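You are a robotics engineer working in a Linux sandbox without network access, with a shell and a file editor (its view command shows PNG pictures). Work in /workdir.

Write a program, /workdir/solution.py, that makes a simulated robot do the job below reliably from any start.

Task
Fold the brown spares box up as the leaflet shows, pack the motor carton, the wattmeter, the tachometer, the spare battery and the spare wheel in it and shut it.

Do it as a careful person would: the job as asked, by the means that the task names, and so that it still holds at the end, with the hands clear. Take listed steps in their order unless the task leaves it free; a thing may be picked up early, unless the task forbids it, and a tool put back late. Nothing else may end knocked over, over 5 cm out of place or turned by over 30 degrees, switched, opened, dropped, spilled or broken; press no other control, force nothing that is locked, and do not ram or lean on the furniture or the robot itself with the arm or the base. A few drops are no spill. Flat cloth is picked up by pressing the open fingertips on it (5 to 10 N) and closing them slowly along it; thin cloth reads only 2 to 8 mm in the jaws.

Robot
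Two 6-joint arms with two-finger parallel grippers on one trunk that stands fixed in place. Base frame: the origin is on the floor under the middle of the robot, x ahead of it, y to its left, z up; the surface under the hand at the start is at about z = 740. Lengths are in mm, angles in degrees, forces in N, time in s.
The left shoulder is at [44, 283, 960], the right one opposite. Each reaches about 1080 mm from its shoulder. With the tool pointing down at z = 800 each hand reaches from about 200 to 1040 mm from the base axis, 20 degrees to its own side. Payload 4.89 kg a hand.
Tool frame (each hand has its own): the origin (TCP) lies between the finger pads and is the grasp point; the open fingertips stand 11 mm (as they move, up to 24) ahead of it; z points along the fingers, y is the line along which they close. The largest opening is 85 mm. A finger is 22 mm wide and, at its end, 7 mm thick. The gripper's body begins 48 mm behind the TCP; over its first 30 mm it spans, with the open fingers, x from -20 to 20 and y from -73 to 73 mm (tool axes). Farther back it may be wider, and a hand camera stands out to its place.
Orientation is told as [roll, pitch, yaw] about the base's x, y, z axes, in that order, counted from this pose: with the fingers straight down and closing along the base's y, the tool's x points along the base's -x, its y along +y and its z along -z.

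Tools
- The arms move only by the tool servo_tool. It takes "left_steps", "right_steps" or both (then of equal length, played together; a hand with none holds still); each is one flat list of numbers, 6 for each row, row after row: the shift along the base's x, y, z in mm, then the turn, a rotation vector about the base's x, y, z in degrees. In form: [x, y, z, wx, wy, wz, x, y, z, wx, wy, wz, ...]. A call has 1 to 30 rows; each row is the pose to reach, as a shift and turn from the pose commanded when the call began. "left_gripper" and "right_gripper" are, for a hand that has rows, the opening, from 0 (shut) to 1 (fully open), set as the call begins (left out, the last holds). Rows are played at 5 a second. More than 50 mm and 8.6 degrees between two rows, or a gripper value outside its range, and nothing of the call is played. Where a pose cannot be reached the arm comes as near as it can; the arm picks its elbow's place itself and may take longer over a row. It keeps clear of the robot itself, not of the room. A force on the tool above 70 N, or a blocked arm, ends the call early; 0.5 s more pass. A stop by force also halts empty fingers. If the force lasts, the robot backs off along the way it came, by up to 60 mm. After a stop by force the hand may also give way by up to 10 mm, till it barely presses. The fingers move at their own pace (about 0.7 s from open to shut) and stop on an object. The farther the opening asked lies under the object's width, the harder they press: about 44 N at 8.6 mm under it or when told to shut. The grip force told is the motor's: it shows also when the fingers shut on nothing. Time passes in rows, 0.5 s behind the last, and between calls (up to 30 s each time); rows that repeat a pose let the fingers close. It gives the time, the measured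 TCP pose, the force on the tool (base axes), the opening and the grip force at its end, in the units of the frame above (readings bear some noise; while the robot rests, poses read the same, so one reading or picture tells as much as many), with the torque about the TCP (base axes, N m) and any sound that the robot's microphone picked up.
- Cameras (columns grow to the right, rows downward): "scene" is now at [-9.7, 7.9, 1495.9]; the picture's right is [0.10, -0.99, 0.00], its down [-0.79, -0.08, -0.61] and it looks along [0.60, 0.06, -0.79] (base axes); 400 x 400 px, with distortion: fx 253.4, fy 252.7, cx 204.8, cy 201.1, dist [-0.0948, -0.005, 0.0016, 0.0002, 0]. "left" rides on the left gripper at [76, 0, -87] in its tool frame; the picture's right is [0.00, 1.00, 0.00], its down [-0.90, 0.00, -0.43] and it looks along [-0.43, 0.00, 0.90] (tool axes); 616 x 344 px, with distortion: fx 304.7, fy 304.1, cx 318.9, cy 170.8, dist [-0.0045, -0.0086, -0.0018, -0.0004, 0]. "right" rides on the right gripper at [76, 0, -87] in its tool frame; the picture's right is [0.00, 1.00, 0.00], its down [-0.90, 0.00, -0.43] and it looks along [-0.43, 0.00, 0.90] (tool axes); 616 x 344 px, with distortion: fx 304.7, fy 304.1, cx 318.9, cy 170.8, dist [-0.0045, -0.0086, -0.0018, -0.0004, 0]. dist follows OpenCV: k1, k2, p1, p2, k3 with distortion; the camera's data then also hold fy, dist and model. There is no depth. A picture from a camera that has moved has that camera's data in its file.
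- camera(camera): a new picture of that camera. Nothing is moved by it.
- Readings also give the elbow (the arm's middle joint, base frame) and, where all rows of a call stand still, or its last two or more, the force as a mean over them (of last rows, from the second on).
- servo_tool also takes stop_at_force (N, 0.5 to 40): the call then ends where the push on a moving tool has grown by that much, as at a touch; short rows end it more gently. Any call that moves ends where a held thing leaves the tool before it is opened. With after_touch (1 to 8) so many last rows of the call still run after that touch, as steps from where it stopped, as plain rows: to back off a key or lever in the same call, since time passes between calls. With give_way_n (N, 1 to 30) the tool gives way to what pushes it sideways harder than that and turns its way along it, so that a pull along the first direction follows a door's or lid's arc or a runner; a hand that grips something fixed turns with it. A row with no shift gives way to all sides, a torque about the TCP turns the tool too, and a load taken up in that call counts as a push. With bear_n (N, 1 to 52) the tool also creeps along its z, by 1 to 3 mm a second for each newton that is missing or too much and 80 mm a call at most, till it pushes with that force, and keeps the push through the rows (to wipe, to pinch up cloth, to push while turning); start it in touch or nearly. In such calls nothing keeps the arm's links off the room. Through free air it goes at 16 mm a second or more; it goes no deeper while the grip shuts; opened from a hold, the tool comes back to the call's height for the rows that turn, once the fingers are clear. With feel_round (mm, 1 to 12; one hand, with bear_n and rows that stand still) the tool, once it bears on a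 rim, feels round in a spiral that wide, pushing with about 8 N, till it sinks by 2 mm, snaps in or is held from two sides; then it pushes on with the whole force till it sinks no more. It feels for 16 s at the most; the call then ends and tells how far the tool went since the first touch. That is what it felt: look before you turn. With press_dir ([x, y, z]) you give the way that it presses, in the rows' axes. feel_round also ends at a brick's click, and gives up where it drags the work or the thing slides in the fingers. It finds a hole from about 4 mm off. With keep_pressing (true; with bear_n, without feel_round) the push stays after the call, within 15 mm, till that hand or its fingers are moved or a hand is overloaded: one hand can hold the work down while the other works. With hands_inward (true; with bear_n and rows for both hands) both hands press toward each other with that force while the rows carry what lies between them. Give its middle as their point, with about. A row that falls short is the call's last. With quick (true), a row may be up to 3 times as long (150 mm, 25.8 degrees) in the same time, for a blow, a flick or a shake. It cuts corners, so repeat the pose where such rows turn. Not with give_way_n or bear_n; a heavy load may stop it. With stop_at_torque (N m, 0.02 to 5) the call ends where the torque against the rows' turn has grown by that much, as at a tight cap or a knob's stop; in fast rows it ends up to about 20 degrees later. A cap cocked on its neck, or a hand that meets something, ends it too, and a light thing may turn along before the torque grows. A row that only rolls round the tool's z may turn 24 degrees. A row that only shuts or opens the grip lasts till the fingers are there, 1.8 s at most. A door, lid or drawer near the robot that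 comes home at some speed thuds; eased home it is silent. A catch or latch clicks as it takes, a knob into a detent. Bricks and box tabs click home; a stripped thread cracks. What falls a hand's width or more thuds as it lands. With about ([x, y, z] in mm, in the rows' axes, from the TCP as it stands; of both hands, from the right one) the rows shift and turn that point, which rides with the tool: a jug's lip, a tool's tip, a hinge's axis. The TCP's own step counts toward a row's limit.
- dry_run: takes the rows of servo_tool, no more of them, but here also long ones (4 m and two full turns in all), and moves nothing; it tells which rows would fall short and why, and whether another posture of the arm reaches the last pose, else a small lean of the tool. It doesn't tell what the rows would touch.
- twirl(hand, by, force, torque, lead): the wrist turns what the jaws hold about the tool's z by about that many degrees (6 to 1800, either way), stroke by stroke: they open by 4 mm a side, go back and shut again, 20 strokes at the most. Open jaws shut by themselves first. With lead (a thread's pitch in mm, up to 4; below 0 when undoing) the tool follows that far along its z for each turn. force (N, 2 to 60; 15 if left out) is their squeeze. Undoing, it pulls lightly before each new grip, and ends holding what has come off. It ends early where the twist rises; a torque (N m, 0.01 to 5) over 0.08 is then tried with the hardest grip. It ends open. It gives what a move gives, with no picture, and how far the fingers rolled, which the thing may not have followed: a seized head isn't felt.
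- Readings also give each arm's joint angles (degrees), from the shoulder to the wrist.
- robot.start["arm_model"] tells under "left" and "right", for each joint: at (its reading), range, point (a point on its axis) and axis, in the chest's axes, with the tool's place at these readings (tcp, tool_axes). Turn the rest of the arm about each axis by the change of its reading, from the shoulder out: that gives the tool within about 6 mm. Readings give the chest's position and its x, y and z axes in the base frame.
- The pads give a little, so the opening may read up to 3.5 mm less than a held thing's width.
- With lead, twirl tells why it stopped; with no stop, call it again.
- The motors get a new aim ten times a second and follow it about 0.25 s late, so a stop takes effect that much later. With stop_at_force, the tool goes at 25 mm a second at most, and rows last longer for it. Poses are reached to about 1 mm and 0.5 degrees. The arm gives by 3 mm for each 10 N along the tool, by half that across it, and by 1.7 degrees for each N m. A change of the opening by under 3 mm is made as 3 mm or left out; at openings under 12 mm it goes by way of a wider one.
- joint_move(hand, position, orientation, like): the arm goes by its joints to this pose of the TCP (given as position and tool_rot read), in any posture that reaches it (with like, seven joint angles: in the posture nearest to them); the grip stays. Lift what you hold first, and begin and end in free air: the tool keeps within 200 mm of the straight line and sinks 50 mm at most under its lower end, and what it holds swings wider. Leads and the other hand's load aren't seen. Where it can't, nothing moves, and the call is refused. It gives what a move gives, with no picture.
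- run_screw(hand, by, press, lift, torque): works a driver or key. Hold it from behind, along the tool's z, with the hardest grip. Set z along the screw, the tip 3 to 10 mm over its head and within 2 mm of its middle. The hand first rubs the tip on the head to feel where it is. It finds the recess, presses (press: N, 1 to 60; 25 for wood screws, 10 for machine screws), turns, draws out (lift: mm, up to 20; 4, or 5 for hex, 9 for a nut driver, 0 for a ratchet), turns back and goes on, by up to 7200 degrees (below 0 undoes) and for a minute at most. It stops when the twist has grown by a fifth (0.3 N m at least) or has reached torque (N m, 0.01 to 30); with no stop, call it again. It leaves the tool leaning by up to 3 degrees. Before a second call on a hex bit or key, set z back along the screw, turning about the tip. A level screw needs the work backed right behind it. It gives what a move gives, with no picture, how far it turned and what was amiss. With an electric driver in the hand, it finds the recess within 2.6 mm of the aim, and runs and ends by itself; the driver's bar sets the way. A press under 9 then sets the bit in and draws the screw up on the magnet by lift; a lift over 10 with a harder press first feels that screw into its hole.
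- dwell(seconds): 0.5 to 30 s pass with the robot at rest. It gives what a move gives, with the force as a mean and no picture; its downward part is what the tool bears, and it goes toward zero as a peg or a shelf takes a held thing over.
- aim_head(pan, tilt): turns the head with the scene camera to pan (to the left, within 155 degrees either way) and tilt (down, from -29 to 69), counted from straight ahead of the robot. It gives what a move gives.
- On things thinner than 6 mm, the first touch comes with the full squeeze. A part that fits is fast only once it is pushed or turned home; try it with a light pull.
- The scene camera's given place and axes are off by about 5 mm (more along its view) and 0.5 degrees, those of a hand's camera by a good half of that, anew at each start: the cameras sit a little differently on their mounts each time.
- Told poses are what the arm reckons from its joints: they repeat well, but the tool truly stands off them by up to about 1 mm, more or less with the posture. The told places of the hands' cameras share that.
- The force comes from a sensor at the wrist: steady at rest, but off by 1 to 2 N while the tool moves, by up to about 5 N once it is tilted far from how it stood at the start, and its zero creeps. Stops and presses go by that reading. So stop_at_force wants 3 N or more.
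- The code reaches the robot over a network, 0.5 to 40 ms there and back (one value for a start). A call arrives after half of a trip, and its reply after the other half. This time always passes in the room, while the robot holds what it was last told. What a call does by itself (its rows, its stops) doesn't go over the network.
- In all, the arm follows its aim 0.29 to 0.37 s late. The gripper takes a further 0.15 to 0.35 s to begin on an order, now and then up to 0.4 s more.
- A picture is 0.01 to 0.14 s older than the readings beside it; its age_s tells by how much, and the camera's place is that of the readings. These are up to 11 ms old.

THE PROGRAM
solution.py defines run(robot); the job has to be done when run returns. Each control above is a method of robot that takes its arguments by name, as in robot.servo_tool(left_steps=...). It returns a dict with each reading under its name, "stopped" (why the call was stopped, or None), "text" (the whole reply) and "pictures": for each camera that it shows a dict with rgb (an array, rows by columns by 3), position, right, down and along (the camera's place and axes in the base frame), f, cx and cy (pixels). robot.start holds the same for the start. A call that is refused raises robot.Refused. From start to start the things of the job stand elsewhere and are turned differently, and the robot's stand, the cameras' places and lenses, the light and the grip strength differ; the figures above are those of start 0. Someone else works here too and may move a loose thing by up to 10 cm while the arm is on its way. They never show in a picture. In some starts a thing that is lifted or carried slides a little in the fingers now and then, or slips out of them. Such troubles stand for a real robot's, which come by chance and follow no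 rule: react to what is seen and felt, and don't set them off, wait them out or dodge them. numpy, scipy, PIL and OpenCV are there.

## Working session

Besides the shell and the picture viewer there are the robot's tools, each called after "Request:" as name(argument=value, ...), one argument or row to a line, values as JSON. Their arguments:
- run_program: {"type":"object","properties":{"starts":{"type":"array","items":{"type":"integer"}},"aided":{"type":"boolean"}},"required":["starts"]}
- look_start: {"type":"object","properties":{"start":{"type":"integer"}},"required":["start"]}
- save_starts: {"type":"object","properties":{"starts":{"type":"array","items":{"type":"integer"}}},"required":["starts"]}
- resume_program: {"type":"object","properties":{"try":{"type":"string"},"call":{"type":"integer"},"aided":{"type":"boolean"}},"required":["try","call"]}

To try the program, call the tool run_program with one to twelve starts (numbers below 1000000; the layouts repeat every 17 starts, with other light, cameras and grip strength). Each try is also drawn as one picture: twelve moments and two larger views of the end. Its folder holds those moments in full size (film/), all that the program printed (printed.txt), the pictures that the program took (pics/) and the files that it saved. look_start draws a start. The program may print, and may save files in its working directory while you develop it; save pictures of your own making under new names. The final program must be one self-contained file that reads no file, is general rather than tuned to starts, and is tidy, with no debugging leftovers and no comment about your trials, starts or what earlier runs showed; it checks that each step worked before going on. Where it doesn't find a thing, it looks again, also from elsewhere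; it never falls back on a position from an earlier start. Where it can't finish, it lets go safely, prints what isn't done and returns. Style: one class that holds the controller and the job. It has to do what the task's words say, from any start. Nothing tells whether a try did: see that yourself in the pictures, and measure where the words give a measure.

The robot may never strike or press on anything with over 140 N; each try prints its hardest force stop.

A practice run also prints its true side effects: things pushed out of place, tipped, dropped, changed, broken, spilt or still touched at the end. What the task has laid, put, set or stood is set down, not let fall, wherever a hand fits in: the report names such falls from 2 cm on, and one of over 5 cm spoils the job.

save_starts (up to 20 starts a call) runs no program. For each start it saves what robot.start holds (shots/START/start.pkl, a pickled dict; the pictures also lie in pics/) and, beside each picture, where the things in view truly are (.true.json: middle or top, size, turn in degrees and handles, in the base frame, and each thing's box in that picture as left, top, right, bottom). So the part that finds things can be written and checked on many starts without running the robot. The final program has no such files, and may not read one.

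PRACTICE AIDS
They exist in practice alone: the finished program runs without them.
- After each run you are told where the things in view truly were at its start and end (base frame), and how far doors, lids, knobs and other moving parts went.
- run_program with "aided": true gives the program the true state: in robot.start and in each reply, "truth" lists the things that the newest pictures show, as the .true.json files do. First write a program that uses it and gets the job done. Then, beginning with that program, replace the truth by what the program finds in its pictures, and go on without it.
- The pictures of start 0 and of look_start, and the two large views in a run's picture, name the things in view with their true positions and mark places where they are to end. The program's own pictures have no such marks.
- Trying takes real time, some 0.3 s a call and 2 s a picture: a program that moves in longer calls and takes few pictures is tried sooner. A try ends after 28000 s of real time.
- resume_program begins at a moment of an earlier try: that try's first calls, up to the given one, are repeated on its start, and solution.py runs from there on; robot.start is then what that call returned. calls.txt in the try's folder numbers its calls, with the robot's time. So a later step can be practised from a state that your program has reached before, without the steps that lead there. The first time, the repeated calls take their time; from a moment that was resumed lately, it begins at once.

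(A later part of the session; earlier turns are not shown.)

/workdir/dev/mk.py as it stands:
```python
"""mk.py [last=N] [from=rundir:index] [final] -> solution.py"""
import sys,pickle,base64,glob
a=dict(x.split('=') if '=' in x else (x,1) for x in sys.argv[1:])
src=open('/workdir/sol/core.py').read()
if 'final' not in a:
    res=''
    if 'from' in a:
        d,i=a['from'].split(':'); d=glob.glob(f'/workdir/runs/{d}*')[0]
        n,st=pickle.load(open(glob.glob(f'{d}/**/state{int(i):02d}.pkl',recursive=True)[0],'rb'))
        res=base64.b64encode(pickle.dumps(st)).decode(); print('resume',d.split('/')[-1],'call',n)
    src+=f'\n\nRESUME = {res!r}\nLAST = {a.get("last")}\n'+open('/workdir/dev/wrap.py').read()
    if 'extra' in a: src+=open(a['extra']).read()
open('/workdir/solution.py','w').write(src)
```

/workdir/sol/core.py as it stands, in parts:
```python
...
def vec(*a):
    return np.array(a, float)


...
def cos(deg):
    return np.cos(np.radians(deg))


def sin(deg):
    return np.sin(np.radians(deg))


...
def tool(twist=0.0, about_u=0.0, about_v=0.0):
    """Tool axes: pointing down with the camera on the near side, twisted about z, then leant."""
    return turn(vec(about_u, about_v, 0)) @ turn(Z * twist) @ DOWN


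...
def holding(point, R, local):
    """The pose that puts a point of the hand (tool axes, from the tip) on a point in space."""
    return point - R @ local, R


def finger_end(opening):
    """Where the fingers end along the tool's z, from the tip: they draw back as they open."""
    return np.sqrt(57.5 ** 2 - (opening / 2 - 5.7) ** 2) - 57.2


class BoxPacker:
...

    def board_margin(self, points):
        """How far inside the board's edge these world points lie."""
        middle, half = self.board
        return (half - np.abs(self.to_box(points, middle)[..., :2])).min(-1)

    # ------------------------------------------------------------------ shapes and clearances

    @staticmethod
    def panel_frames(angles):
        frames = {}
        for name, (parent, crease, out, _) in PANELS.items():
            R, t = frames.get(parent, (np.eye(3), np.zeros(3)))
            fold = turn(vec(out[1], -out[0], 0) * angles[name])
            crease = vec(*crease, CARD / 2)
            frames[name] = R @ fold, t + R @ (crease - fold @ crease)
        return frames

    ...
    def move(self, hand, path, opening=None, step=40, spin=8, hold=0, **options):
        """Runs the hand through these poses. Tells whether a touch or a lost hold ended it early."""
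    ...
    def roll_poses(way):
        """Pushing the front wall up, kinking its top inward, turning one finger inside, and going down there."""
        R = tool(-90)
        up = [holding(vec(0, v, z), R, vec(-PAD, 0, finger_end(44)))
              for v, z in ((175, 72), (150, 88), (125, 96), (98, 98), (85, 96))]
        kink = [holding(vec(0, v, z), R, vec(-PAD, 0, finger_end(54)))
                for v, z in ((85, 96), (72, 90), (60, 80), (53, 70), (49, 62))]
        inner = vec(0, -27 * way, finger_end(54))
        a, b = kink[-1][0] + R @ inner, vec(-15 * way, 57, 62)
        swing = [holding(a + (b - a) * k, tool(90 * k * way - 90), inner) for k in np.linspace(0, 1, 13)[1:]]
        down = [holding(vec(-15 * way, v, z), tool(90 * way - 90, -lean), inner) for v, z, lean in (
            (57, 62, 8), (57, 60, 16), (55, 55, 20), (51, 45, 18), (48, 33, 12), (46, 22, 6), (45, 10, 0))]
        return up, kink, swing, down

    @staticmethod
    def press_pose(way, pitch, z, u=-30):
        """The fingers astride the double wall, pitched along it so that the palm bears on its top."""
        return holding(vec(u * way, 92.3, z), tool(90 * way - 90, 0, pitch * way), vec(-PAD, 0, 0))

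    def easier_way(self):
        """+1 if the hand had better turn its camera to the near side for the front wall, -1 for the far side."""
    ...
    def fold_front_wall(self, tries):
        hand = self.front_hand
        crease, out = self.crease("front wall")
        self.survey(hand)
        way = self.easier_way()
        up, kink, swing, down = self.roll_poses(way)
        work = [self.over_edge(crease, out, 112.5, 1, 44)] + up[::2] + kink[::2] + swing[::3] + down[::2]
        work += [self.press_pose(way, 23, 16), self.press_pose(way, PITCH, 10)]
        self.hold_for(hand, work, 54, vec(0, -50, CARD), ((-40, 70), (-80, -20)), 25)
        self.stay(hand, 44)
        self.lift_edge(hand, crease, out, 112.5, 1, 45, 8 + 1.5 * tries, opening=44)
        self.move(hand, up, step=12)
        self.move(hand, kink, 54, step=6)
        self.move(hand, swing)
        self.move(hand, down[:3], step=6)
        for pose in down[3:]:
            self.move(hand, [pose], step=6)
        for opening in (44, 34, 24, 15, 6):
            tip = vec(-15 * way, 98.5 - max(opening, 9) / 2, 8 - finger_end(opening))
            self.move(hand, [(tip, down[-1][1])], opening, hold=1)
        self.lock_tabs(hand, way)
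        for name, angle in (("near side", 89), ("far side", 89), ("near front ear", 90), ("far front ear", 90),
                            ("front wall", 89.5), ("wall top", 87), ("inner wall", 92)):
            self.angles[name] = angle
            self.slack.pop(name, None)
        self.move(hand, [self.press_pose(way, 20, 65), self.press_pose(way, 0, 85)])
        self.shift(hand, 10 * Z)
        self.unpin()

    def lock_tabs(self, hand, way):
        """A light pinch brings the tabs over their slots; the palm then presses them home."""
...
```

```bash
cd /workdir && ls runs/039_start4; for s in 0 4; do echo "#### $s"; awk '/^==== 6/,/^==== 7/' runs/039_start$s/log.txt | cut -c1-230 | sed 's/BW=[-0-9]* //; s/[LR]BE=[-0-9]* //g' | head -48; done
```

```text
calls.txt
film
film.png
log.txt
pics
printed.txt
solution.py
state00.pkl
state01.pkl
state02.pkl
state03.pkl
state04.pkl
state05.pkl
state06.pkl
#### 0
==== 6 fold and lock the front wall (call 84)
 85 195.6 make_room      R tip[ -59.4 -260.1  170.2] F[ 0.3  0.6 -0.2] o0.0 | err[-0.8 -0.   0.5] tilt0 LFE=83 LS=80 RFE=85 RS=81
 86 198.8 picture_from   L tip[-60.1 -19.5 219.6] F[ 0.7  0.5 -0.7] o85.1 | err[-0.8 -0.   0.5] tilt0 RFE=85 RS=81
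 87 PIC left
    FIT [ 608.2 -152.8    6.1] (210, 0) NS=82 NFE=83 NBE=82 FS=83 FFE=81 FBE=84 | err[-0.8  0.2  0.1] tilt0 RFE=85 RS=81
    PIN right [  0.  -50.    5.4] [ 0. 20. -0.] strain -317
 88 203.5 hold_for       L tip[ -0.3 226.4   8.2] F[0.6 0.4 0. ] o54.3 | err[-0.8  0.2  0.1] tilt0 LFE=83 RFE=85
 89 206.4 pin            R tip[  0.2 -50.   12. ] F[0.6 2.  0.3] o0.0 | err[-0.8  0.2  0.1] tilt0 LS=80 RS=81
 90 208.2 pin            R tip[  0.5 -49.9   2.9] F[-2.3  2.6 23.8] o0.0 | err[-0.8  0.2  0.1] tilt0 LS=80 RS=81
 91 PIC left
    FIT [ 608.9 -152.9    6. ] (7, 0) NS=82 NFE=83 NBE=82 FS=83 FFE=81 FBE=84 | err[-0.1  0.1 -0. ] tilt0 LS=80 RS=81
 92 210.0 fold_front_wal L tip[ -2.  226.8   8.8] F[0.8 0.7 0.1] o44.4 | err[-0.1  0.1 -0. ] tilt0 LS=80 RS=81
 93 210.9 lift_edge      L tip[ -1.3 227.    8.3] F[0.4 0.5 0. ] o44.4 | err[-0.1  0.1 -0. ] tilt0 LS=80 RS=81
 94 213.0 lift_edge      L tip[ -1.8 225.8  -1.3] F[0.8 0.6 0.7] o44.4 stopped in row 8 (left hand): the force on the tool changed by as much as was asked; the commanded pose now li | err[-0.1  0.1 -0. ] tilt0 LS=80 
 95 215.8 lift_edge      L tip[ -1.4 220.   -1.5] F[-0.   9.4  0.8] o44.4 | err[-0.1  0.1 -0. ] tilt0 LS=80 RS=81
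 96 220.7 lift_edge      L tip[  0.3 210.9  35.5] F[1.1 6.2 0.3] o44.4 | err[-1.1  1.1 -0. ] tilt0 FW=13 IW=9 LS=80 RS=81 WT=10
 97 222.6 lift_edge      L tip[  0.6 185.4  73.6] F[-0.7  4.9  0.8] o44.0 | err[-1.1  1.1 -0. ] tilt0 FW=35 IW=11 LS=80 RS=81 WT=12
 98 225.9 fold_front_wal L tip[-0.  94.3 93.9] F[2.2 2.9 1.3] o44.4 | err[-1.1  1.1 -0. ] tilt0 FW=91 IW=8 LFE=93 RFE=93 WT=10
 99 228.9 fold_front_wal L tip[ 0.3 59.4 61.2] F[0.8 7.5 7.6] o54.8 | err[-1.1  1.1 -0. ] tilt0 FW=93 IW=33 LFE=107 RFE=110 WT=46
100 232.0 fold_front_wal L tip[-15.2  81.2  59.7] F[-1.5  0.4  3. ] o54.3 | err[-1.1  1.1 -0. ] tilt0 FW=93 IW=33 LFE=108 RFE=108 WT=48
101 233.5 fold_front_wal L tip[-14.5  76.1  46.9] F[-0.7  2.7 11.2] o55.2 | err[-1.1  1.1 -0. ] tilt0 FW=93 IW=40 LFE=108 RFE=108 WT=46
102 234.5 fold_front_wal L tip[-14.9  70.6  42.9] F[-2.3 -1.8 18.6] o56.8 | err[-1.1  1.1 -0. ] tilt0 FW=92 IW=57 LFE=106 RFE=106 WT=36
103 236.2 fold_front_wal L tip[-14.4  68.3  37.5] F[-3.9 -1.7 27.7] o59.6 | err[-1.1  0.1 -0. ] tilt0 FW=92 IW=79 LFE=102 RFE=103 WT=22
104 237.3 fold_front_wal L tip[-14.5  68.   31.9] F[-6.2  1.3 33.6] o61.6 | err[-1.1  0.1 -0. ] tilt0 FW=91 IW=91 LFE=100 RFE=100 WT=14
105 238.4 fold_front_wal L tip[-14.1  71.7  14.9] F[1.4 2.9 1.6] o56.1 stopped in row 2 (left hand): the held thing left the tool; the commanded pose is now the measured one | err[-1.1  0.1 -0. ] tilt0 FW=91 IW=92 LFE=93 RB
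106 239.8 fold_front_wal L tip[-15.   76.1  15.4] F[1.3 0.8 1.8] o45.5 stopped in row 2 (left hand): the held thing left the tool; the commanded pose is now the measured one | err[-1.1  0.1 -0. ] tilt0 FW=89 IW=98 LFE=91 RB
107 241.5 fold_front_wal L tip[-14.8  80.5   6.7] F[-0.6 -4.  -2.2] o34.3 | err[-1.1  0.1 -0. ] tilt0 FW=89 IW=110 LFE=90 RFE=90 WT=36
108 243.2 fold_front_wal L tip[-14.9  85.    4.4] F[ 0.5 -6.4 -0.3] o25.5 | err[-1.1  0.1 -0. ] tilt0 FW=90 IW=117 LFE=90 RFE=90 WT=42
109 244.5 fold_front_wal L tip[-14.9  90.    3.7] F[ 2.2 -1.5 -0.2] o16.5 stopped in row 2 (left hand): the held thing left the tool; the commanded pose is now the measured one | err[-1.1  0.1 -0. ] tilt0 FW=90 IW=122 LFE=9
110 247.1 fold_front_wal L tip[-14.9  93.2   7.4] F[-1.5 -1.2 -1.9] o9.2 | err[-1.1  0.1 -0. ] tilt1 FW=90 IW=120 LFE=90 RFE=90 WT=59
111 249.0 lock_tabs      L tip[-39.2  91.9  18.4] F[3.4 0.2 0.3] o12.3 | err[ 4.9 -0.9 -3. ] tilt0 FW=90 IW=121 LFE=90 RFE=90 WT=55
112 251.1 lock_tabs      L tip[-38.2  92.1  30.2] F[-3.   2.1  2.5] o12.3 | err[ 3.9 -0.9 -3. ] tilt0 FW=90 IW=121 LFE=90 RFE=90 WT=54
113 253.2 lock_tabs      L tip[-37.7  92.6  29.6] F[-2.1  3.8  1.8] o9.9 | err[ 2.9 -0.9 -3. ] tilt0 FW=90 IW=121 LFE=90 RFE=90 WT=58
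114 254.6 lock_tabs      L tip[-37.5  92.5  29.3] F[-6.3  6.2 28.7] o9.7 | err[ 2.9 -0.9 -3. ] tilt0 FW=90 IW=120 LFE=90 RFE=90 WT=60
115 255.9 lock_tabs      L tip[-36.6  92.8  23.7] F[-4.4  7.8 34.9] o9.7 | err[ 2.9 -0.9 -3. ] tilt0 FW=90 IW=119 LFE=90 RFE=90 WT=60
116 257.2 lock_tabs      L tip[-35.4  92.9  19.8] F[-8.3  9.1 41.8] o9.9 | err[ 2.9 -0.9 -3. ] tilt0 FW=90 IW=117 LFE=90 RFE=90 WT=63
117 258.2 lock_tabs      L tip[-35.   92.5  17.6] F[-9.2 10.3 45.1] o9.9 | err[ 2.9 -0.9 -3. ] tilt0 FW=90 IW=113 LFE=90 RFE=90 WT=67
118 259.3 lock_tabs      L tip[-34.1  92.5  15. ] F[-9.  10.  48.7] o10.3 | err[ 2.9 -0.9 -3. ] tilt0 FW=90 IW=104 LFE=90 RFE=90 WT=77
119 261.0 lock_tabs      L tip[-32.2  91.   10.1] F[-8.1  7.5 39.1] o14.1 heard: click, click | err[ 2.9 -0.9 -3. ] tilt0 FW=90 IW=95 LFE=90 RFE=90 WT=84
120 263.2 lock_tabs      L tip[-37.5  91.9  36.1] F[ 1.6 -1.2 -0.3] o14.1 | err[ 2.9 -0.9 -3. ] tilt0 FW=90 IW=96 LFE=90 RFE=90 WT=84
121 264.6 lock_tabs      L tip[-37.2  92.6  37.6] F[ 1.8 -0.7 -0.7] o40.0 | err[ 2.9 -0.9 -3. ] tilt0 FW=90 IW=96 LFE=90 RFE=90 WT=84
122 266.7 fold_front_wal L tip[-41.2  91.5  85.2] F[0.1 0.6 0.5] o40.0 | err[ 2.9 -0.9 -3. ] tilt0 FW=90 IW=96 LS=89 RFE=90 WT=84
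123 267.8 fold_front_wal L tip[-40.9  91.8  94.9] F[0.3 0.3 0.1] o40.0 | err[ 2.9 -0.9 -3. ] tilt0 FW=90 IW=96 LS=89 RFE=90 WT=84
124 269.2 unpin          R tip[ -1.  -49.4  87.8] F[-0.   1.8 -0.2] o0.0 | err[ 2.9 -0.9 -3. ] tilt0 FW=90 IW=96 LFE=90 RFE=90 WT=84
==== 7 make room for the lid (call 124)
#### 4
==== 6 fold and lock the front wall (call 93)
 94 213.8 make_room      R tip[ -59.5 -260.2  169.7] F[ 0.6  0.2 -0.2] o0.0 | err[-1.   0.6  0.3] tilt0 LFE=84 LS=80 RFE=86 RS=81
 95 217.0 picture_from   L tip[-60.  -19.8 220.3] F[-0.1  0.   0.6] o85.2 | err[-1.   0.6  0.3] tilt0 RFE=86 RS=81
 96 PIC left
    FIT [659.1 -71.2   0.1] (223, 0) NS=82 NFE=83 NBE=82 FS=81 FFE=80 FBE=84 | err[-0.9 -2.2  0.1] tilt0 RFE=86 RS=81
    PIN right [  0.  -50.    5.4] [ 0. 20. -0.] strain -278
 97 221.7 hold_for       L tip[ -0.4 227.3   8. ] F[0.2 0.5 0.9] o54.1 | err[-0.9 -2.2  0.1] tilt0 LFE=84 RFE=86
 98 224.5 pin            R tip[ -0.2 -50.3  13.3] F[ 0.3 -0.1 -0.3] o0.0 | err[-0.9 -2.2  0.1] tilt0 LS=80 RS=81
 99 226.3 pin            R tip[ -0.2 -50.4   2.5] F[-6.9 -1.2 25.2] o0.0 | err[-0.9 -2.2  0.1] tilt0 LS=80 RS=81
100 PIC left
    FIT [660.  -71.1  -0.1] (11, 0) NS=82 NFE=83 NBE=82 FS=81 FFE=80 FBE=84 | err[-0.  -2.1 -0.1] tilt0 LS=80 RS=81
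101 228.2 fold_front_wal L tip[ -3.1 227.6   8.1] F[0.3 0.  1.3] o44.0 | err[-1.  -2.1 -0.1] tilt0 LS=80 RS=81
102 229.1 lift_edge      L tip[ -1.3 227.6   8.5] F[0.2 0.1 1. ] o44.0 | err[-1.  -2.1 -0.1] tilt0 LS=80 RS=81
103 231.1 lift_edge      L tip[ -1.8 226.1  -1.2] F[ 0.8 -0.1  1.1] o44.0 stopped in row 7 (left hand): the force on the tool changed by as much as was asked; the commanded pose now li | err[-1.  -2.1 -0.1] tilt0 LS=80 RBE=
104 233.9 lift_edge      L tip[ -1.5 221.9  -1.2] F[1.4 7.2 3.1] o44.0 | err[-1.  -2.1 -0.1] tilt0 LS=80 RS=81
105 238.7 lift_edge      L tip[  0.5 212.6  37.1] F[0.8 6.1 1.5] o44.0 | err[-1.  -1.1 -0.1] tilt0 FW=12 IW=10 LS=80 RS=81 WT=12
106 240.6 lift_edge      L tip[  0.5 187.2  74.4] F[1.8 3.4 1.6] o44.4 | err[-1.  -1.1 -0.1] tilt0 FW=35 IW=12 LS=80 RS=81 WT=13
107 243.8 fold_front_wal L tip[ 0.2 94.5 93.8] F[1.  2.8 1.6] o44.4 | err[-1.  -1.1 -0.1] tilt0 FW=92 IW=9 LFE=98 RFE=99 WT=10
108 246.8 fold_front_wal L tip[ 0.4 59.5 61.6] F[0.2 8.  8.9] o54.7 | err[-1.  -1.1 -0.1] tilt0 FW=94 IW=18 LFE=116 RFE=118 WT=59
109 249.9 fold_front_wal L tip[-15.4  80.5  59.6] F[-0.7 -0.3  4.7] o54.7 | err[-2.  -1.1 -0.1] tilt0 FW=93 IW=18 LFE=116 RFE=118 WT=61
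110 251.3 fold_front_wal L tip[-15.4  76.1  47.9] F[-1.8  1.1 12.2] o55.9 | err[-2.  -1.1 -0.1] tilt0 FW=93 IW=21 LFE=116 RFE=119 WT=60
111 252.9 fold_front_wal L tip[-15.   70.1  42.7] F[-3.5 -3.4 19.3] o59.2 | err[-2.  -1.1 -0.1] tilt0 FW=93 IW=40 LFE=115 RFE=118 WT=49
112 254.6 fold_front_wal L tip[-14.8  67.   37.5] F[-6.  -7.8 28. ] o65.6 | err[-2.  -2.1 -0.1] tilt0 FW=92 IW=52 LFE=114 RFE=117 WT=42
113 255.7 fold_front_wal L tip[-14.2  70.   21.5] F[ 0.3  3.5 13.6] o70.0 | err[-2.  -2.1 -0.1] tilt0 FW=90 IW=50 LFE=110 RFE=113 WT=46
114 256.7 fold_front_wal L tip[-14.1  71.4  11.2] F[-0.2  8.3 11.4] o70.0 | err[-2.  -2.1 -0.1] tilt0 FW=92 IW=46 LFE=113 RFE=116 WT=49
115 257.7 fold_front_wal L tip[-14.3  73.3  11.6] F[1.3 0.4 4.3] o68.0 | err[-2.  -2.1 -0.1] tilt0 FW=89 IW=46 LFE=92 RFE=113 WT=51
116 258.7 fold_front_wal L tip[-14.4  77.5  11.1] F[ 0.  -1.3  7.5] o64.8 | err[-2.  -2.1 -0.1] tilt0 FW=87 IW=46 LFE=89 RFE=110 WT=53
117 259.8 fold_front_wal L tip[-14.6  82.5   9.9] F[ 0.9 -2.   7. ] o64.4 | err[-2.  -2.1 -0.1] tilt0 FW=82 IW=46 LFE=88 RFE=103 WT=56
118 260.8 fold_front_wal L tip[-14.6  86.1  10.3] F[ 0.8 -1.4  6.6] o63.9 | err[-2.  -2.1 -0.1] tilt0 FW=78 IW=48 LFE=88 RFE=98 WT=57
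119 262.2 fold_front_wal L tip[-14.7  88.8  12.2] F[ 0.8 -0.3  3.6] o62.7 stopped in row 2 (left hand): the held thing left the tool; the commanded pose is now the measured one | err[-2.  -2.1 -0.1] tilt0 FW=76 IW=49 LFE=88
120 263.5 lock_tabs      L tip[-40.3  92.1  17.2] F[2.8 0.2 5.5] o61.5 stopped in row 3 (left hand): the held thing left the tool; the commanded pose is now the measured one | err[-2.  -2.1 -0.1] tilt0 FW=73 IW=47 RF
121 266.4 lock_tabs      L tip[-38.7  91.2  28.9] F[-4.8 -1.2 10.9] o56.4 | err[-2.  -2.1 -0.1] tilt0 FW=77 IW=49 LFE=89 RFE=89 WT=68
122 272.9 lock_tabs      L tip[-38.4  91.1  28.8] F[-2.8 -2.2 10. ] o56.4 | err[-2.  -2.1 -0.1] tilt0 FW=77 IW=49 LFE=89 RFE=89 WT=69
123 274.9 lock_tabs      L tip[-38.4  90.9  23.9] F[-7.7 -0.3 22.5] o59.2 | err[-2.  -2.1 -0.1] tilt0 FW=78 IW=56 LFE=89 RFE=89 WT=65
124 276.9 lock_tabs      L tip[-36.1  89.3  19.7] F[ 2.4 -4.3  1.9] o63.2 stopped in row 3 (left hand): the held thing left the tool; the commanded pose is now the measured one | err[-2.  -2.1 -0.1] tilt0 FW=80 IW=62 LFE=89
125 278.5 lock_tabs      L tip[-35.3  89.2  18.1] F[ 2.4 -4.1  2.2] o65.3 stopped in row 5 (left hand): the held thing left the tool; the commanded pose is now the measured one | err[-2.  -2.1 -0.1] tilt0 FW=80 IW=64 LFE=89
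126 280.8 lock_tabs      L tip[-33.8  88.6  14.2] F[-1.3 -2.6  2.7] o68.9 stopped in row 7 (left hand): the held thing left the tool; the commanded pose is now the measured one | err[-2.  -2.1 -0.1] tilt0 FW=81 IW=66 LFE=89
127 282.8 lock_tabs      L tip[-33.5  89.   11.9] F[-11.8  -5.1  52.2] o71.6 | err[-3.  -2.1 -0.1] tilt0 FW=82 IW=63 LFE=89 RFE=89 WT=63
128 289.0 lock_tabs      L tip[-32.4  88.3  11.4] F[-9.4 -7.6 50.3] o73.3 | err[-3.  -2.1 -0.1] tilt0 FW=82 IW=57 LFE=89 RFE=89 WT=69
129 291.3 lock_tabs      L tip[-36.7  93.5  35.9] F[ 5.4 -0.3 -1.9] o53.6 stopped in row 3 (left hand): the held thing left the tool; the commanded pose is now the measured one | err[-3.  -2.1 -0.1] tilt0 FW=76 IW=52 LFE=88
130 292.6 lock_tabs      L tip[-53.9  92.5  29.8] F[ 4.5 -0.8 -2. ] o55.6 stopped in row 2 (left hand): the held thing left the tool; the commanded pose is now the measured one | err[-3.  -2.1 -0.1] tilt0 FW=77 IW=54 LFE=88
131 299.0 lock_tabs      L tip[-54.   92.4  30. ] F[ 4.2 -0.8 -2. ] o55.3 | err[-3.  -2.1 -0.1] tilt0 FW=77 IW=54 LFE=88 RFE=88 WT=60
132 300.9 lock_tabs      L tip[-54.4  91.3  25.1] F[ 3.3 -3.6  2.1] o56.4 stopped in row 5 (left hand): the held thing left the tool; the commanded pose is now the measured one | err[-3.  -2.1 -0.1] tilt0 FW=79 IW=60 LFE=89
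133 302.7 lock_tabs      L tip[-54.2  90.3  20.9] F[ 3.  -4.6  3.1] o60.4 stopped in row 4 (left hand): the held thing left the tool; the commanded pose is now the measured one | err[-3.  -2.1 -0.1] tilt0 FW=81 IW=60 RBE=85
134 305.2 lock_tabs      L tip[-53.3  88.7  13.1] F[-1.8 -7.3 33. ] o65.6 | err[-3.  -2.1 -0.1] tilt0 FW=85 IW=65 RFE=89 RS=90 WT=70
135 306.2 lock_tabs      L tip[-52.9  88.1  11.5] F[-3.  -7.7 39.1] o65.3 | err[-3.  -2.1 -0.1] tilt0 FW=86 IW=63 RFE=89 RS=90 WT=74
136 307.3 lock_tabs      L tip[-52.5  87.9  10.6] F[-5.6 -7.6 48.5] o66.0 | err[-3.  -2.1 -0.1] tilt0 FW=86 IW=60 RFE=89 RS=90 WT=76
137 313.5 lock_tabs      L tip[-52.2  87.5   9.5] F[-3.4 -9.7 45.4] o68.0 | err[-3.  -2.1 -0.1] tilt0 FW=87 IW=50 RFE=89 RS=90 WT=86
```

```bash
cd /workdir && for s in 1 13; do echo "#### $s"; awk '/^==== 6/,/^==== 7/' runs/039_start$s/log.txt | sed 's/BW=[-0-9]* //; s/[LR]BE=[-0-9]* //g; s/stopped in row.*|/STOP|/; s/tilt0//' | cut -c1-200 | sed -n 14,36p; done; cat dev/mont.py; ls runs/039_start4/film | head -20
```

```text
#### 1
 94 212.2 lift_edge      L tip[ -1.3 225.8  -1. ] F[-1.1  0.9  2.4] o44.5 STOP| err[-0.8  0.  -0.4]  LS=80 RS=81
 95 215.0 lift_edge      L tip[ -0.7 219.2  -0.6] F[-0.7  7.8  1.6] o44.5 | err[-0.8  0.  -0.4]  LS=80 RS=81
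 96 219.9 lift_edge      L tip[  0.7 209.8  37. ] F[0.8 6.2 0.9] o44.5 | err[-0.8  0.  -0.4]  FW=11 IW=11 LS=80 RS=81 WT=12
 97 221.7 lift_edge      L tip[  0.8 184.1  74.7] F[1.5 3.4 1.6] o44.5 | err[-0.8  0.  -0.4]  FW=34 IW=12 LS=80 RS=81 WT=14
 98 225.0 fold_front_wal L tip[-0.3 93.9 94.2] F[-0.4  2.5  1.6] o44.5 | err[-0.8  0.  -0.4]  FW=91 IW=8 LFE=93 RFE=94 WT=10
 99 228.1 fold_front_wal L tip[ 0.1 58.2 62.5] F[0.1 5.  8. ] o54.7 | err[-0.8  0.  -0.4]  FW=94 IW=28 LFE=110 RFE=115 WT=50
100 231.1 fold_front_wal L tip[-15.8  79.6  60.2] F[-0.9  0.1  2.1] o54.3 | err[-0.8  0.  -0.4]  FW=93 IW=29 LFE=111 RFE=113 WT=52
101 232.6 fold_front_wal L tip[-15.2  75.8  47.9] F[-1.7  0.6  9.9] o55.7 | err[-0.8  0.  -0.4]  FW=93 IW=32 LFE=111 RFE=113 WT=51
102 234.6 fold_front_wal L tip[-15.   69.4  42.8] F[-3.8 -3.6 17.7] o58.7 | err[-1.8  0.  -0.4]  FW=93 IW=51 LFE=110 RFE=112 WT=41
103 236.4 fold_front_wal L tip[-15.1  65.9  37.3] F[-5.6 -6.6 25. ] o62.3 | err[-1.8  0.  -0.4]  FW=92 IW=67 LFE=107 RFE=110 WT=31
104 237.5 fold_front_wal L tip[-14.4  69.7  20.6] F[-1.1  3.1 11.1] o69.2 | err[-1.8  0.  -0.4]  FW=84 IW=70 LFE=88 RFE=98 WT=36
105 238.6 fold_front_wal L tip[-13.8  69.9  11.1] F[-0.3  5.2  9.9] o66.3 | err[-1.8  0.  -0.4]  FW=90 IW=72 LFE=93 RFE=91 WT=44
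106 240.3 fold_front_wal L tip[-14.4  73.   12.1] F[ 3.5 -0.2  4.9] o60.4 | err[-1.8  0.  -0.4]  FW=89 IW=86 LFE=90 RFE=90 WT=44
107 242.0 fold_front_wal L tip[-14.4  76.5  11.7] F[-0.2 -2.2  5. ] o52.1 | err[-1.8  0.  -0.4]  FW=89 IW=103 LFE=89 RFE=90 WT=45
108 243.1 fold_front_wal L tip[-14.5  78.9  12.4] F[  2.8 -10.2   7.6] o46.7 | err[-1.8  0.  -0.4]  FW=89 IW=109 LFE=90 RFE=90 WT=48
109 244.7 fold_front_wal L tip[-14.3  81.3  13.5] F[ 1.5 -1.8  1.5] o41.6 STOP| err[-1.8  0.  -0.4]  FW=90 IW=112 LFE=90 RFE=90 WT=56
110 246.3 fold_front_wal L tip[-14.3  84.3  16.2] F[-0.9 -3.1  4.6] o33.6 STOP| err[-1.8  0.  -0.4]  FW=90 IW=119 LFE=90 RFE=90 WT=60
111 247.9 lock_tabs      L tip[-40.5  91.5  12.9] F[ 2.9 -2.6 -0.9] o12.0 STOP| err[-0.8 -1.  -0.4]  FW=90 IW=120 LFE=90 RFE=90 WT=56
112 250.7 lock_tabs      L tip[-36.8  91.2  25.4] F[ 2.9 -4.2 -0.1] o12.0 | err[-0.8 -1.  -0.4]  FW=90 IW=120 LFE=90 RFE=90 WT=55
113 252.7 lock_tabs      L tip[-36.8  92.4  25.7] F[ 3.1 -2.7 -0.8] o9.7 | err[-0.8 -1.  -0.4]  FW=90 IW=121 LFE=90 RFE=90 WT=58
114 254.2 lock_tabs      L tip[-37.   92.3  23.4] F[ 0.  -0.7 20.1] o9.7 | err[-0.8 -1.  -0.4]  FW=90 IW=119 LFE=90 RFE=90 WT=60
115 255.5 lock_tabs      L tip[-35.7  92.5  18.4] F[-4.9  2.5 28.5] o9.7 | err[-0.8 -1.  -0.4]  FW=90 IW=116 LFE=90 RFE=90 WT=64
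116 256.7 lock_tabs      L tip[-35.   92.5  14.4] F[-6.4  3.5 34. ] o9.7 heard: click, click | err[-0.8 -1.  -0.4]  FW=90 IW=99 LFE=90 RFE=90 WT=81
#### 13
103 240.7 lift_edge      L tip[ -1.1 225.8  -0.9] F[-0.8  0.5  0.9] o44.1 STOP| err[-0.7  0.2  0. ]  LS=80 RS=81
104 243.6 lift_edge      L tip[ -1.1 219.4  -1.3] F[-1.6  8.6  0.5] o44.5 | err[-0.7  0.2  0. ]  LS=80 RS=81
105 248.5 lift_edge      L tip[  0.4 211.4  36.3] F[-1.1  6.3 -0.3] o44.1 | err[-1.7  0.2  0. ]  FW=12 IW=9 LFE=84 LS=80 RS=81 WT=10
106 250.4 lift_edge      L tip[  0.4 185.1  74.2] F[-0.4  4.3  0.9] o44.5 | err[-1.7  0.2  0. ]  FW=35 IW=12 LFE=84 LS=80 RS=81 WT=13
107 253.8 fold_front_wal L tip[ 0.1 94.6 94.2] F[-1.   3.   0.6] o44.5 | err[-1.7  0.2  0. ]  FW=91 IW=8 LFE=94 RFE=94 RS=80 WT=9
108 256.9 fold_front_wal L tip[ 0.3 59.6 62. ] F[-1.7  8.2  7.7] o54.7 | err[-1.7  0.2  0. ]  FW=94 IW=21 LFE=111 RFE=113 RS=80 WT=55
109 260.0 fold_front_wal L tip[15.6 80.8 60.6] F[0.2 0.6 3.5] o54.7 | err[-1.7  0.2  0. ]  FW=93 IW=21 LFE=111 RFE=113 WT=58
110 261.5 fold_front_wal L tip[15.6 76.4 48.4] F[-2.6  2.   9.3] o55.9 | err[-1.7  0.2  0. ]  FW=93 IW=23 LFE=112 RFE=114 WT=57
111 263.3 fold_front_wal L tip[15.8 70.8 42.4] F[-1.4 -1.1 15.7] o59.7 | err[-1.7  0.2  0. ]  FW=93 IW=43 LFE=111 RFE=113 WT=48
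112 265.1 fold_front_wal L tip[15.6 66.1 36.2] F[-0.6 -8.5 20.8] o64.2 | err[-1.7  0.2  0. ]  FW=92 IW=57 LFE=109 RFE=111 WT=39
113 266.3 fold_front_wal L tip[16.  68.6 21.7] F[-0.9  0.  10. ] o73.0 | err[-1.7  0.2  0. ]  FW=83 IW=61 LFE=88 RFE=99 WT=42
114 267.4 fold_front_wal L tip[15.6 68.4 10. ] F[ 1.9 -0.8  6.5] o74.9 | err[-1.7  0.2  0. ]  FW=87 IW=61 LFE=89 RFE=105 WT=44
115 268.5 fold_front_wal L tip[15.1 72.6 11.8] F[ 0.1 -2.1  3. ] o72.6 | err[-1.7  0.2  0. ]  FW=84 IW=61 LFE=89 RFE=100 WT=46
116 269.9 fold_front_wal L tip[14.7 75.5 13.4] F[0.1 0.7 3.1] o67.3 STOP| err[-1.7  0.2  0. ]  FW=84 IW=60 LFE=88 RFE=100 WT=47
117 271.4 fold_front_wal L tip[14.9 84.8 10.3] F[-0.2 -2.   4.6] o71.4 STOP| err[-1.7  0.2  0. ]  FW=83 IW=59 LFE=88 RFE=89 WT=48
118 273.4 fold_front_wal L tip[15.1 89.3  9. ] F[ 0.1 -4.1  5.7] o73.3 | err[-1.7  0.2  0. ]  FW=82 IW=59 LFE=88 RFE=89 WT=49
119 274.5 fold_front_wal L tip[15.1 91.6  9.2] F[-1.8 -5.3  5.2] o73.3 | err[-1.7  0.2  0. ]  FW=82 IW=59 LFE=88 RFE=88 WT=49
120 276.5 lock_tabs      L tip[41.  91.1 16.7] F[-1.8 -2.2  4.8] o66.5 | err[-1.7  0.2  0. ]  FW=76 IW=55 LFE=87 RFE=88 WT=52
121 278.6 lock_tabs      L tip[41.2 92.3 32.9] F[12.7 -2.2 17.3] o63.5 | err[-1.7  0.2  0. ]  FW=75 IW=60 LFE=88 RFE=88 WT=53
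122 285.1 lock_tabs      L tip[40.  92.2 31.2] F[10.6 -2.6 15. ] o63.8 | err[-1.7  0.2  0. ]  FW=75 IW=60 LFE=88 RFE=88 WT=56
123 287.3 lock_tabs      L tip[39.9 92.3 22.6] F[ 9.5 -0.9 19.3] o70.7 | err[-0.7  0.2  0. ]  FW=76 IW=62 LFE=89 RFE=89 WT=59
124 288.7 lock_tabs      L tip[39.2 92.1 20.3] F[10.3 -2.  30. ] o71.8 | err[-0.7  0.2  0. ]  FW=76 IW=60 LFE=89 RFE=89 WT=60
125 290.0 lock_tabs      L tip[39.  91.5 19.3] F[ 8.3 -1.1 39.7] o71.8 | err[-0.7  0.2  0. ]  FW=77 IW=61 LFE=89 RFE=89 WT=60
import sys,glob,cv2,numpy as np,os
# usage: mont.py run_dir cols scale item...   item: substring/glob of pic names, or index range a:b over all pics
d=sys.argv[1]; 
if not os.path.isdir(d): d=sorted(glob.glob(f'/workdir/runs/{int(d):03d}_*'))[0]
cols=int(sys.argv[2]); sc=float(sys.argv[3])
allf=sorted(f for f in glob.glob(d+'/pics/*.png') if not os.path.basename(f).startswith('000'))
fs=[]
for a in sys.argv[4:] or [':']:
    if ':' in a:
        i,j=a.split(':'); fs+=allf[int(i) if i else None:int(j) if j else None]
    else: fs+=[f for f in allf if a in os.path.basename(f)]
ims=[]
for f in fs:
    im=cv2.imread(f)
    if im.shape[0]==400: im=cv2.resize(im[90:313],(616,344),interpolation=cv2.INTER_CUBIC)
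    im=cv2.convertScaleAbs(im,alpha=1.3)
    im=cv2.resize(im,None,fx=sc,fy=sc,interpolation=cv2.INTER_CUBIC if sc>1 else cv2.INTER_AREA)
    cv2.putText(im,os.path.basename(f)[:-4],(4,14),0,0.5,(0,255,255),1); ims.append(im)
while len(ims)%cols: ims.append(np.zeros_like(ims[0]))
cv2.imwrite('/workdir/pics/m.png',np.vstack([np.hstack(ims[i:i+cols]) for i in range(0,len(ims),cols)]))
print([os.path.basename(f)[:-4] for f in allf])
00_0s.png
01_29s.png
02_50s.png
03_75s.png
04_97s.png
05_124s.png
06_152s.png
07_194s.png
08_234s.png
09_291s.png
10_342s.png
11_409s.png
```

View /workdir/runs/039_start4/film.png

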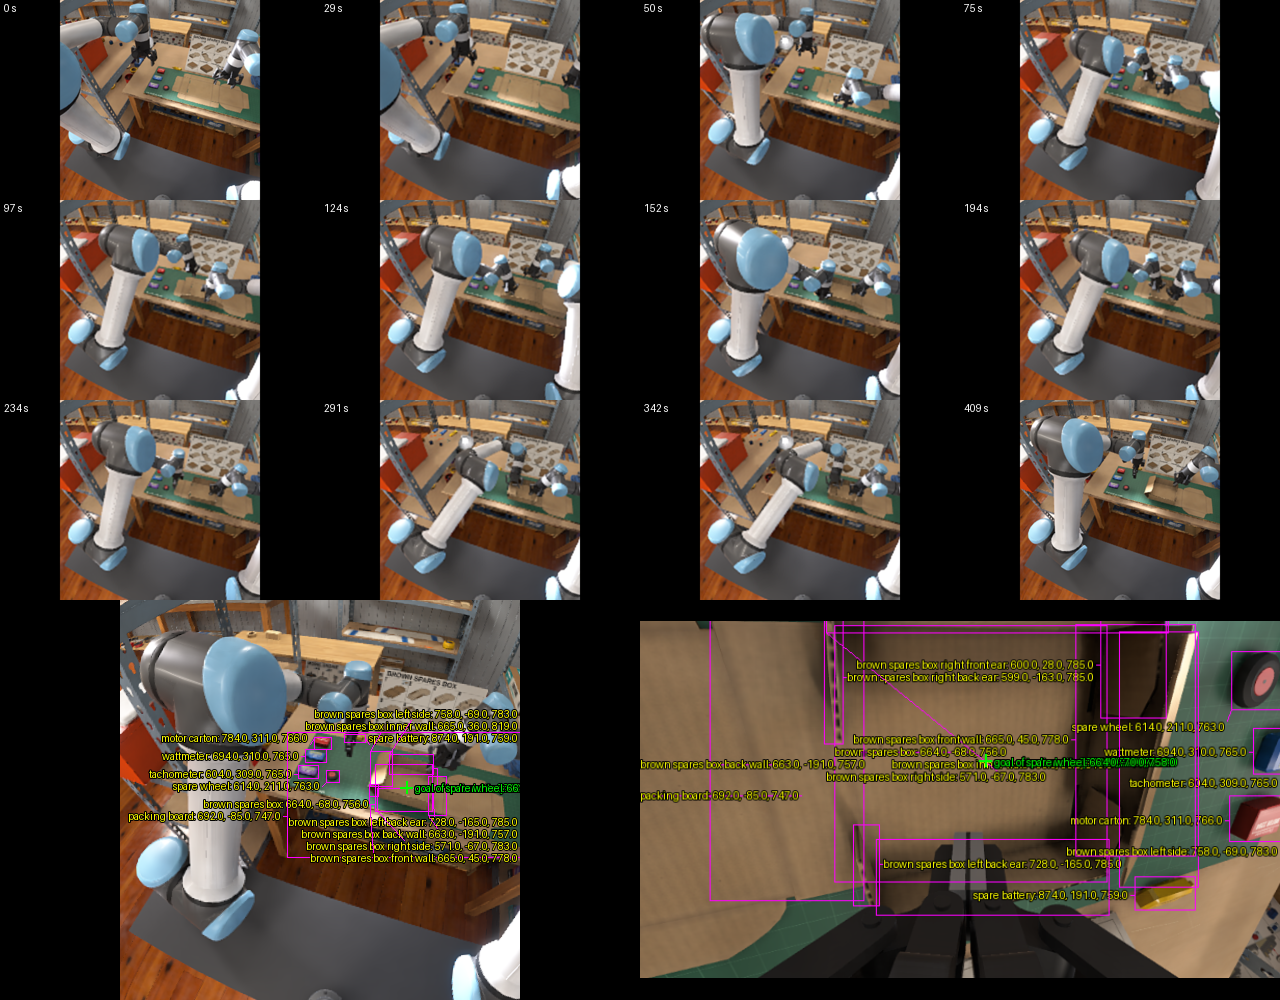

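```bash
cd /workdir && cp sol/core.py sol/core_039.py && python3 - <<'E'
import re
s=open('sol/core.py').read()
old=s[s.index("        inner = vec(0, -27 * way, finger_end(54))"):s.index("    @staticmethod\n    def press_pose")]
new='''        inner = vec(0, -27 * way, finger_end(54))
        a, b = kink[-1][0] + R @ inner, vec(-27 * way, 49, 62)
        swing = [holding(a + (b - a) * k, tool(90 * k * way - 90), inner) for k in np.linspace(0, 1, 13)[1:]]
        return up, kink, swing

    @staticmethod
    def astride(way, slope, outer, radius=37):
        """One finger on the inner wall, which slopes down by this angle, the other outside: pose and opening."""
        point = vec(-27 * way, 90.5 - radius * cos(slope) - 1.5 * sin(slope), 57 - radius * sin(slope) + 1.5 * cos(slope))
        opening = outer - point[1]
        return holding(point, tool(90 * way - 90), vec(0, -way * opening / 2, finger_end(opening))), opening

'''
s=s.replace(old,new)
s=s.replace("up, kink, swing, down = self.roll_poses(way)","up, kink, swing = self.roll_poses(way)\n        down = [self.astride(way, slope, outer) for slope, outer in (\n            (0, 107.5), (8, 108), (16, 105), (24, 101), (32, 99.5), (41, 99.5), (50, 99.5), (59, 99.5), (68, 99.5), (77, 99.5), (84, 99))]")
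s=s.replace("swing[::3] + down[::2]","swing[::3] + [pose for pose, _ in down[::3]]")
old=s[s.index("        self.move(hand, down[:3], step=6)"):s.index("        self.lock_tabs(hand, way)")]
new='''        for pose, opening in down:
            self.move(hand, [pose], opening, step=4, hold=1)
'''
s=s.replace(old,new)
open('sol/core.py','w').write(s)
E
cat > dev/lg.sh <<'E'
#!/bin/bash
# lg.sh run step [from] [to] [drop-regex]
f=$(ls -d /workdir/runs/$1*/ | head -1)log.txt
awk -v a="==== $2 " 'index($0,"====")==1{p=(index($0,a)==1)} p' $f | sed -E "s/stopped in row[^|]*left the tool[^|]*/LEFT /; s/stopped in row[^|]*/STOP /; s/tilt0 //; s/(${5:-ZZZ})=[-0-9]* ?//g" | cut -c1-210 | sed -n "${3:-1},${4:-200}p"
E
chmod +x dev/lg.sh; python3 dev/mk.py from=039_start4:6 last=7
```

```text
resume 039_start4 call 93
```

Request:
resume_program(
  try="039_start4",
  call=93,
  aided=true,
)

```text
start 4: the program ran to its end; ended at 288 s after 41 calls; force stops 0; side effects: none; picture: runs/040_start4/film.png
truly, at the start (base frame, mm): brown spares box middle [696.0, -43.0, 756.0], turned -180.0 degrees; motor carton middle [783.0, 311.0, 766.0], turned -90.0 degrees; brown spares box inside top [696.0, -45.0, 758.0], turned -180.0 degrees; wattmeter middle [693.0, 310.0, 765.0], turned -90.0 degrees; tachometer middle [603.0, 309.0, 765.0], turned -90.0 degrees; spare battery middle [871.0, 191.0, 761.0], turned 80.0 degrees; spare wheel middle [614.0, 211.0, 763.0], turned -90.0 degrees; brown spares box right back ear middle [579.0, -167.0, 756.0], turned to 0.0 degrees (shut 90.0, open 0.0); brown spares box right side middle [577.0, -44.0, 756.0], turned to 0.0 degrees (shut 90.0, open 0.0); brown spares box right lid wing middle [590.0,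 -289.0, 756.0], turned to 0.0 degrees (shut 90.0, open 0.0); brown spares box back wall middle [697.0, -167.0, 756.0], turned to -0.0 degrees (shut 90.0, open 0.0); packing board middle [691.0, -85.0, 747.0], turned -90.0 degrees; brown spares box lid middle [698.0, -285.0, 756.0], turned to 0.0 degrees (shut 90.0, open 0.0); brown spares box right front ear middle [577.0, 78.0, 756.0], turned to -0.0 degrees (shut 90.0, open 0.0); brown spares box front wall middle [695.0, 80.0, 756.0], turned to -0.0 degrees (shut 90.0, open 0.0); brown spares box left back ear middle [815.0, -165.0, 756.0], turned to 0.0 degrees (shut 90.0, open 0.0)
truly, at the end (base frame, mm): brown spares box middle [662.0, -70.0, 756.0], turned -180.0 degrees; motor carton middle [783.0, 310.0, 766.0], turned -90.0 degrees; brown spares box inside top [662.0, -72.0, 758.0], turned -180.0 degrees; wattmeter middle [693.0, 310.0, 765.0], turned -90.0 degrees; tachometer middle [603.0, 309.0, 765.0], turned -90.0 degrees; spare battery middle [873.0, 191.0, 760.0], turned 83.0 degrees; spare wheel middle [614.0, 211.0, 763.0], turned -90.0 degrees; brown spares box wall top middle [662.0, 23.0, 810.0], turned to 84.6 degrees (shut 90.0, open 0.0); brown spares box right front ear middle [599.0, 23.0, 783.0], turned to 89.6 degrees (shut 90.0, open 0.0); brown spares box inner wall middle [662.0, 20.0, 784.0], turned to 94.6 degrees (shut 90.0, open 0.0); brown spares box front wall middle [662.0, 27.0, 783.0], turned to 89.5 degrees (shut 90.0, open 0.0); brown spares box right back ear middle [600.0, -166.0, 783.0], turned to 84.8 degrees (shut 90.0, open 0.0); brown spares box left back ear middle [725.0, -166.0, 783.0], turned to 84.1 degrees (shut 90.0, open 0.0); brown spares box back wall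 middle [663.0, -193.0, 757.0], turned to 0.2 degrees (shut 90.0, open 0.0); brown spares box right side middle [570.0, -70.0, 783.0], turned to 89.0 degrees (shut 90.0, open 0.0); packing board middle [691.0, -85.0, 747.0], turned -90.0 degrees
truly, parts that move: brown spares box right back ear turns from 90 (shut) to 0 (open) degrees: 0 at the start, -27.9 to 148.9 on the way, 84.8 at the end; brown spares box right side turns from 90 (shut) to 0 (open) degrees: 0 at the start, 0 to 146.8 on the way, 89 at the end; brown spares box right lid wing turns from 90 (shut) to 0 (open) degrees: 0 at the start, 0 to 0 on the way, 0 at the end; brown spares box back wall turns from 90 (shut) to 0 (open) degrees: -0 at the start, -0 to 0.2 on the way, 0.2 at the end; brown spares box lid turns from 90 (shut) to 0 (open) degrees: 0 at the start, -0.1 to 0 on the way, -0.1 at the end; brown spares box right front ear turns from 90 (shut) to 0 (open) degrees: -0 at the start, -27.9 to 150.1 on the way, 89.6 at the end; brown spares box front wall turns from 90 (shut) to 0 (open) degrees: -0 at the start, -0 to 93.8 on the way, 89.5 at the end; brown spares box left back ear turns from 90 (shut) to 0 (open) degrees: 0 at the start, -27.9 to 149.3 on the way, 84.1 at the end
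The box is folded, packed and shut.
t=288
```

```bash
cd /workdir; dev/lg.sh 040 6 16 60 'BW|[LR]BE'
```

```text
 13 240.7 lift_edge      L tip[  1.1 187.3  74.3] F[0.9 3.3 1. ] o44.0 | err[-1.2 -1.2 -0.1] FW=35 IW=11 LS=80 RS=81 WT=12
 14 243.9 fold_front_wal L tip[ 0.1 94.4 93.8] F[0.3 2.8 1.9] o44.0 | err[-1.2 -1.2 -0.1] FW=92 IW=9 LFE=99 RFE=99 WT=10
 15 246.9 fold_front_wal L tip[ 0.5 59.4 62. ] F[-0.   7.1  8.8] o54.7 | err[-2.2 -1.2 -0.1] FW=94 IW=18 LFE=114 RFE=117 WT=58
 16 250.2 fold_front_wal L tip[-27.2  72.7  60.3] F[-0.8 -0.6  5.5] o54.4 | err[-2.2 -1.2 -0.1] FW=93 IW=20 LFE=115 RFE=118 WT=60
 17 251.4 fold_front_wal L tip[-26.7  74.9  58.5] F[-0.4 -4.4  8.4] o55.6 | err[-2.2 -1.2 -0.1] FW=93 IW=23 LFE=115 RFE=118 WT=59
 18 252.7 fold_front_wal L tip[-26.5  76.4  53.1] F[-0.6 -3.2  7.2] o55.3 | err[-2.2 -1.2 -0.1] FW=91 IW=29 LFE=112 RFE=115 WT=63
 19 253.9 fold_front_wal L tip[-26.7  74.5  50.8] F[-1.5 -3.7 12.6] o52.0 | err[-2.2 -1.2 -0.1] FW=91 IW=32 LFE=113 RFE=117 WT=62
 20 255.1 fold_front_wal L tip[-26.5  73.8  49.9] F[-2.3 -1.4 19. ] o47.9 | err[-2.2 -1.2 -0.1] FW=91 IW=41 LFE=112 RFE=116 WT=56
 21 257.0 fold_front_wal L tip[-26.5  75.8  49.9] F[-3.5  2.4 27.7] o44.0 | err[-2.2 -1.2 -0.1] FW=91 IW=49 LFE=112 RFE=115 WT=51
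 22 258.8 fold_front_wal L tip[-26.   77.5  48.3] F[-6.   6.  33.2] o40.8 | err[-2.2 -1.2 -0.1] FW=91 IW=59 LFE=110 RFE=114 WT=45
 23 260.7 fold_front_wal L tip[-25.6  81.9  32.4] F[0.2 5.  6.4] o34.3 | err[-2.2 -1.2 -0.1] FW=91 IW=76 LFE=96 RFE=96 WT=57
 24 262.3 fold_front_wal L tip[-25.8  84.2  28.4] F[1.8 1.2 0.5] o29.9 LEFT | err[-2.2 -1.2 -0.1] FW=90 IW=81 LFE=90 RFE=90 WT=62
 25 263.6 fold_front_wal L tip[-25.9  87.2  26.8] F[0.8 2.2 7.2] o23.6 | err[-2.2 -1.2 -0.1] FW=90 IW=90 LFE=90 RFE=90 WT=63
 26 265.3 fold_front_wal L tip[-26.4  90.9  24. ] F[-0.7 -4.3 -0.2] o20.1 LEFT | err[-2.2 -1.2 -0.1] FW=89 IW=104 LFE=90 RFE=90 WT=59
 27 266.4 fold_front_wal L tip[-26.6  92.8  22.5] F[ 0.7 -3.1  3.9] o13.6 | err[-2.2 -1.2 -0.1] FW=90 IW=112 LFE=90 RFE=90 WT=61
 28 267.6 lock_tabs      L tip[-40.5  93.6  14.4] F[ 1.6 -1.4  0.3] o11.2 LEFT | err[-2.2 -1.2 -0.1] FW=90 IW=117 RFE=90 RS=88 WT=60
 29 269.6 lock_tabs      L tip[-36.8  93.1  26.6] F[ 3.9 -1.1 -1.9] o12.1 | err[-2.2 -1.2 -0.1] FW=90 IW=119 LFE=90 RFE=90 WT=56
 30 271.7 lock_tabs      L tip[-36.9  94.4  26.4] F[ 3.8  2.3 -1.6] o9.2 | err[-2.2 -1.2 -0.1] FW=90 IW=120 LFE=90 RFE=90 WT=59
 31 273.7 lock_tabs      L tip[-36.6  94.2  23.8] F[ 0.2  3.4 17.9] o9.2 | err[-2.2 -1.2 -0.1] FW=90 IW=119 LFE=90 RFE=90 WT=61
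 32 275.0 lock_tabs      L tip[-35.5  94.4  19. ] F[-2.3  6.2 27.2] o9.2 | err[-2.2 -1.2 -0.1] FW=90 IW=116 LFE=90 RFE=90 WT=64
 33 276.2 lock_tabs      L tip[-34.4  94.2  14.8] F[-4.9  8.1 32.9] o9.5 | err[-2.2 -1.2 -0.1] FW=90 IW=106 LFE=90 RFE=90 WT=74
 34 277.2 lock_tabs      L tip[-33.8  94.1  12.5] F[-7.2  7.1 35.7] o9.5 heard: click, click | err[-2.2 -1.2 -0.1] FW=90 IW=100 LFE=90 RFE=90 WT=80
 35 279.3 lock_tabs      L tip[-32.7  92.4  10.4] F[-6.5  6.6 33.4] o13.9 | err[-2.2 -1.2 -0.1] FW=90 IW=94 LFE=90 RFE=90 WT=85
 36 280.3 lock_tabs      L tip[-37.1  92.8  35.8] F[ 4.  -0.9 -3.1] o13.9 | err[-2.2 -1.2 -0.1] FW=90 IW=95 LFE=90 RFE=90 WT=85
 37 281.7 lock_tabs      L tip[-37.3  93.2  38. ] F[ 3.7 -1.4 -3.8] o40.0 | err[-2.2 -1.2 -0.1] FW=90 IW=95 LFE=90 RFE=90 WT=85
 38 283.8 fold_front_wal L tip[-40.4  93.   85. ] F[0.7 0.1 1. ] o40.0 | err[-2.2 -1.2 -0.1] FW=90 IW=95 RFE=90 RS=89 WT=85
 39 284.8 fold_front_wal L tip[-40.9  93.3  94.6] F[0.4 0.4 0.8] o40.0 | err[-2.2 -1.2 -0.1] FW=90 IW=95 RFE=90 RS=89 WT=85
 40 286.2 unpin          R tip[ -1.3 -50.2  86.1] F[ 0.2  0.2 -0.8] o0.0 | err[-2.2 -1.2 -0.1] FW=90 IW=95 RFE=90 RS=89 WT=85
 41 287.2 withdraw       L tip[-40.6  93.2 110.1] F[0.4 0.  0.5] o40.0 | err[-2.2 -1.2 -0.1] FW=90 IW=95 RFE=90 RS=89 WT=85
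 42 288.3 withdraw       R tip[ -1.4 -49.9 110.2] F[ 0.3 -0.1 -0.7] o0.0 | err[-2.2 -1.2 -0.1] FW=90 IW=95 LFE=90 RFE=90 RS=89 WT=85
```

```bash
cd /workdir && python3 - <<'E'
s=open('sol/core.py').read()
s=s.replace("((85, 96), (72, 90), (60, 80), (53, 70), (49, 62))]","((85, 96), (72, 90), (60, 80), (52, 70))]")
s=s.replace("vec(-27 * way, 49, 62)","vec(-27 * way, 51, 71)")
s=s.replace("        return up, kink, swing\n","        swing += [holding(vec(-27 * way, v, z), swing[-1][1], inner) for v, z in ((54, 71), (57, 70), (59, 69), (57, 64))]\n        return up, kink, swing\n")
s=s.replace("radius=37","radius=35")
s=s.replace("        self.move(hand, swing)\n","        self.move(hand, swing[:-4])\n        for pose in swing[-4:]:\n            self.move(hand, [pose])\n")
s=s.replace("(0, 107.5), (8, 108), (16, 105)","(0, 109.5), (8, 110), (16, 105)")
open('sol/core.py','w').write(s)
E
python3 dev/mk.py from=039_start4:6 last=7
```

```text
resume 039_start4 call 93
```

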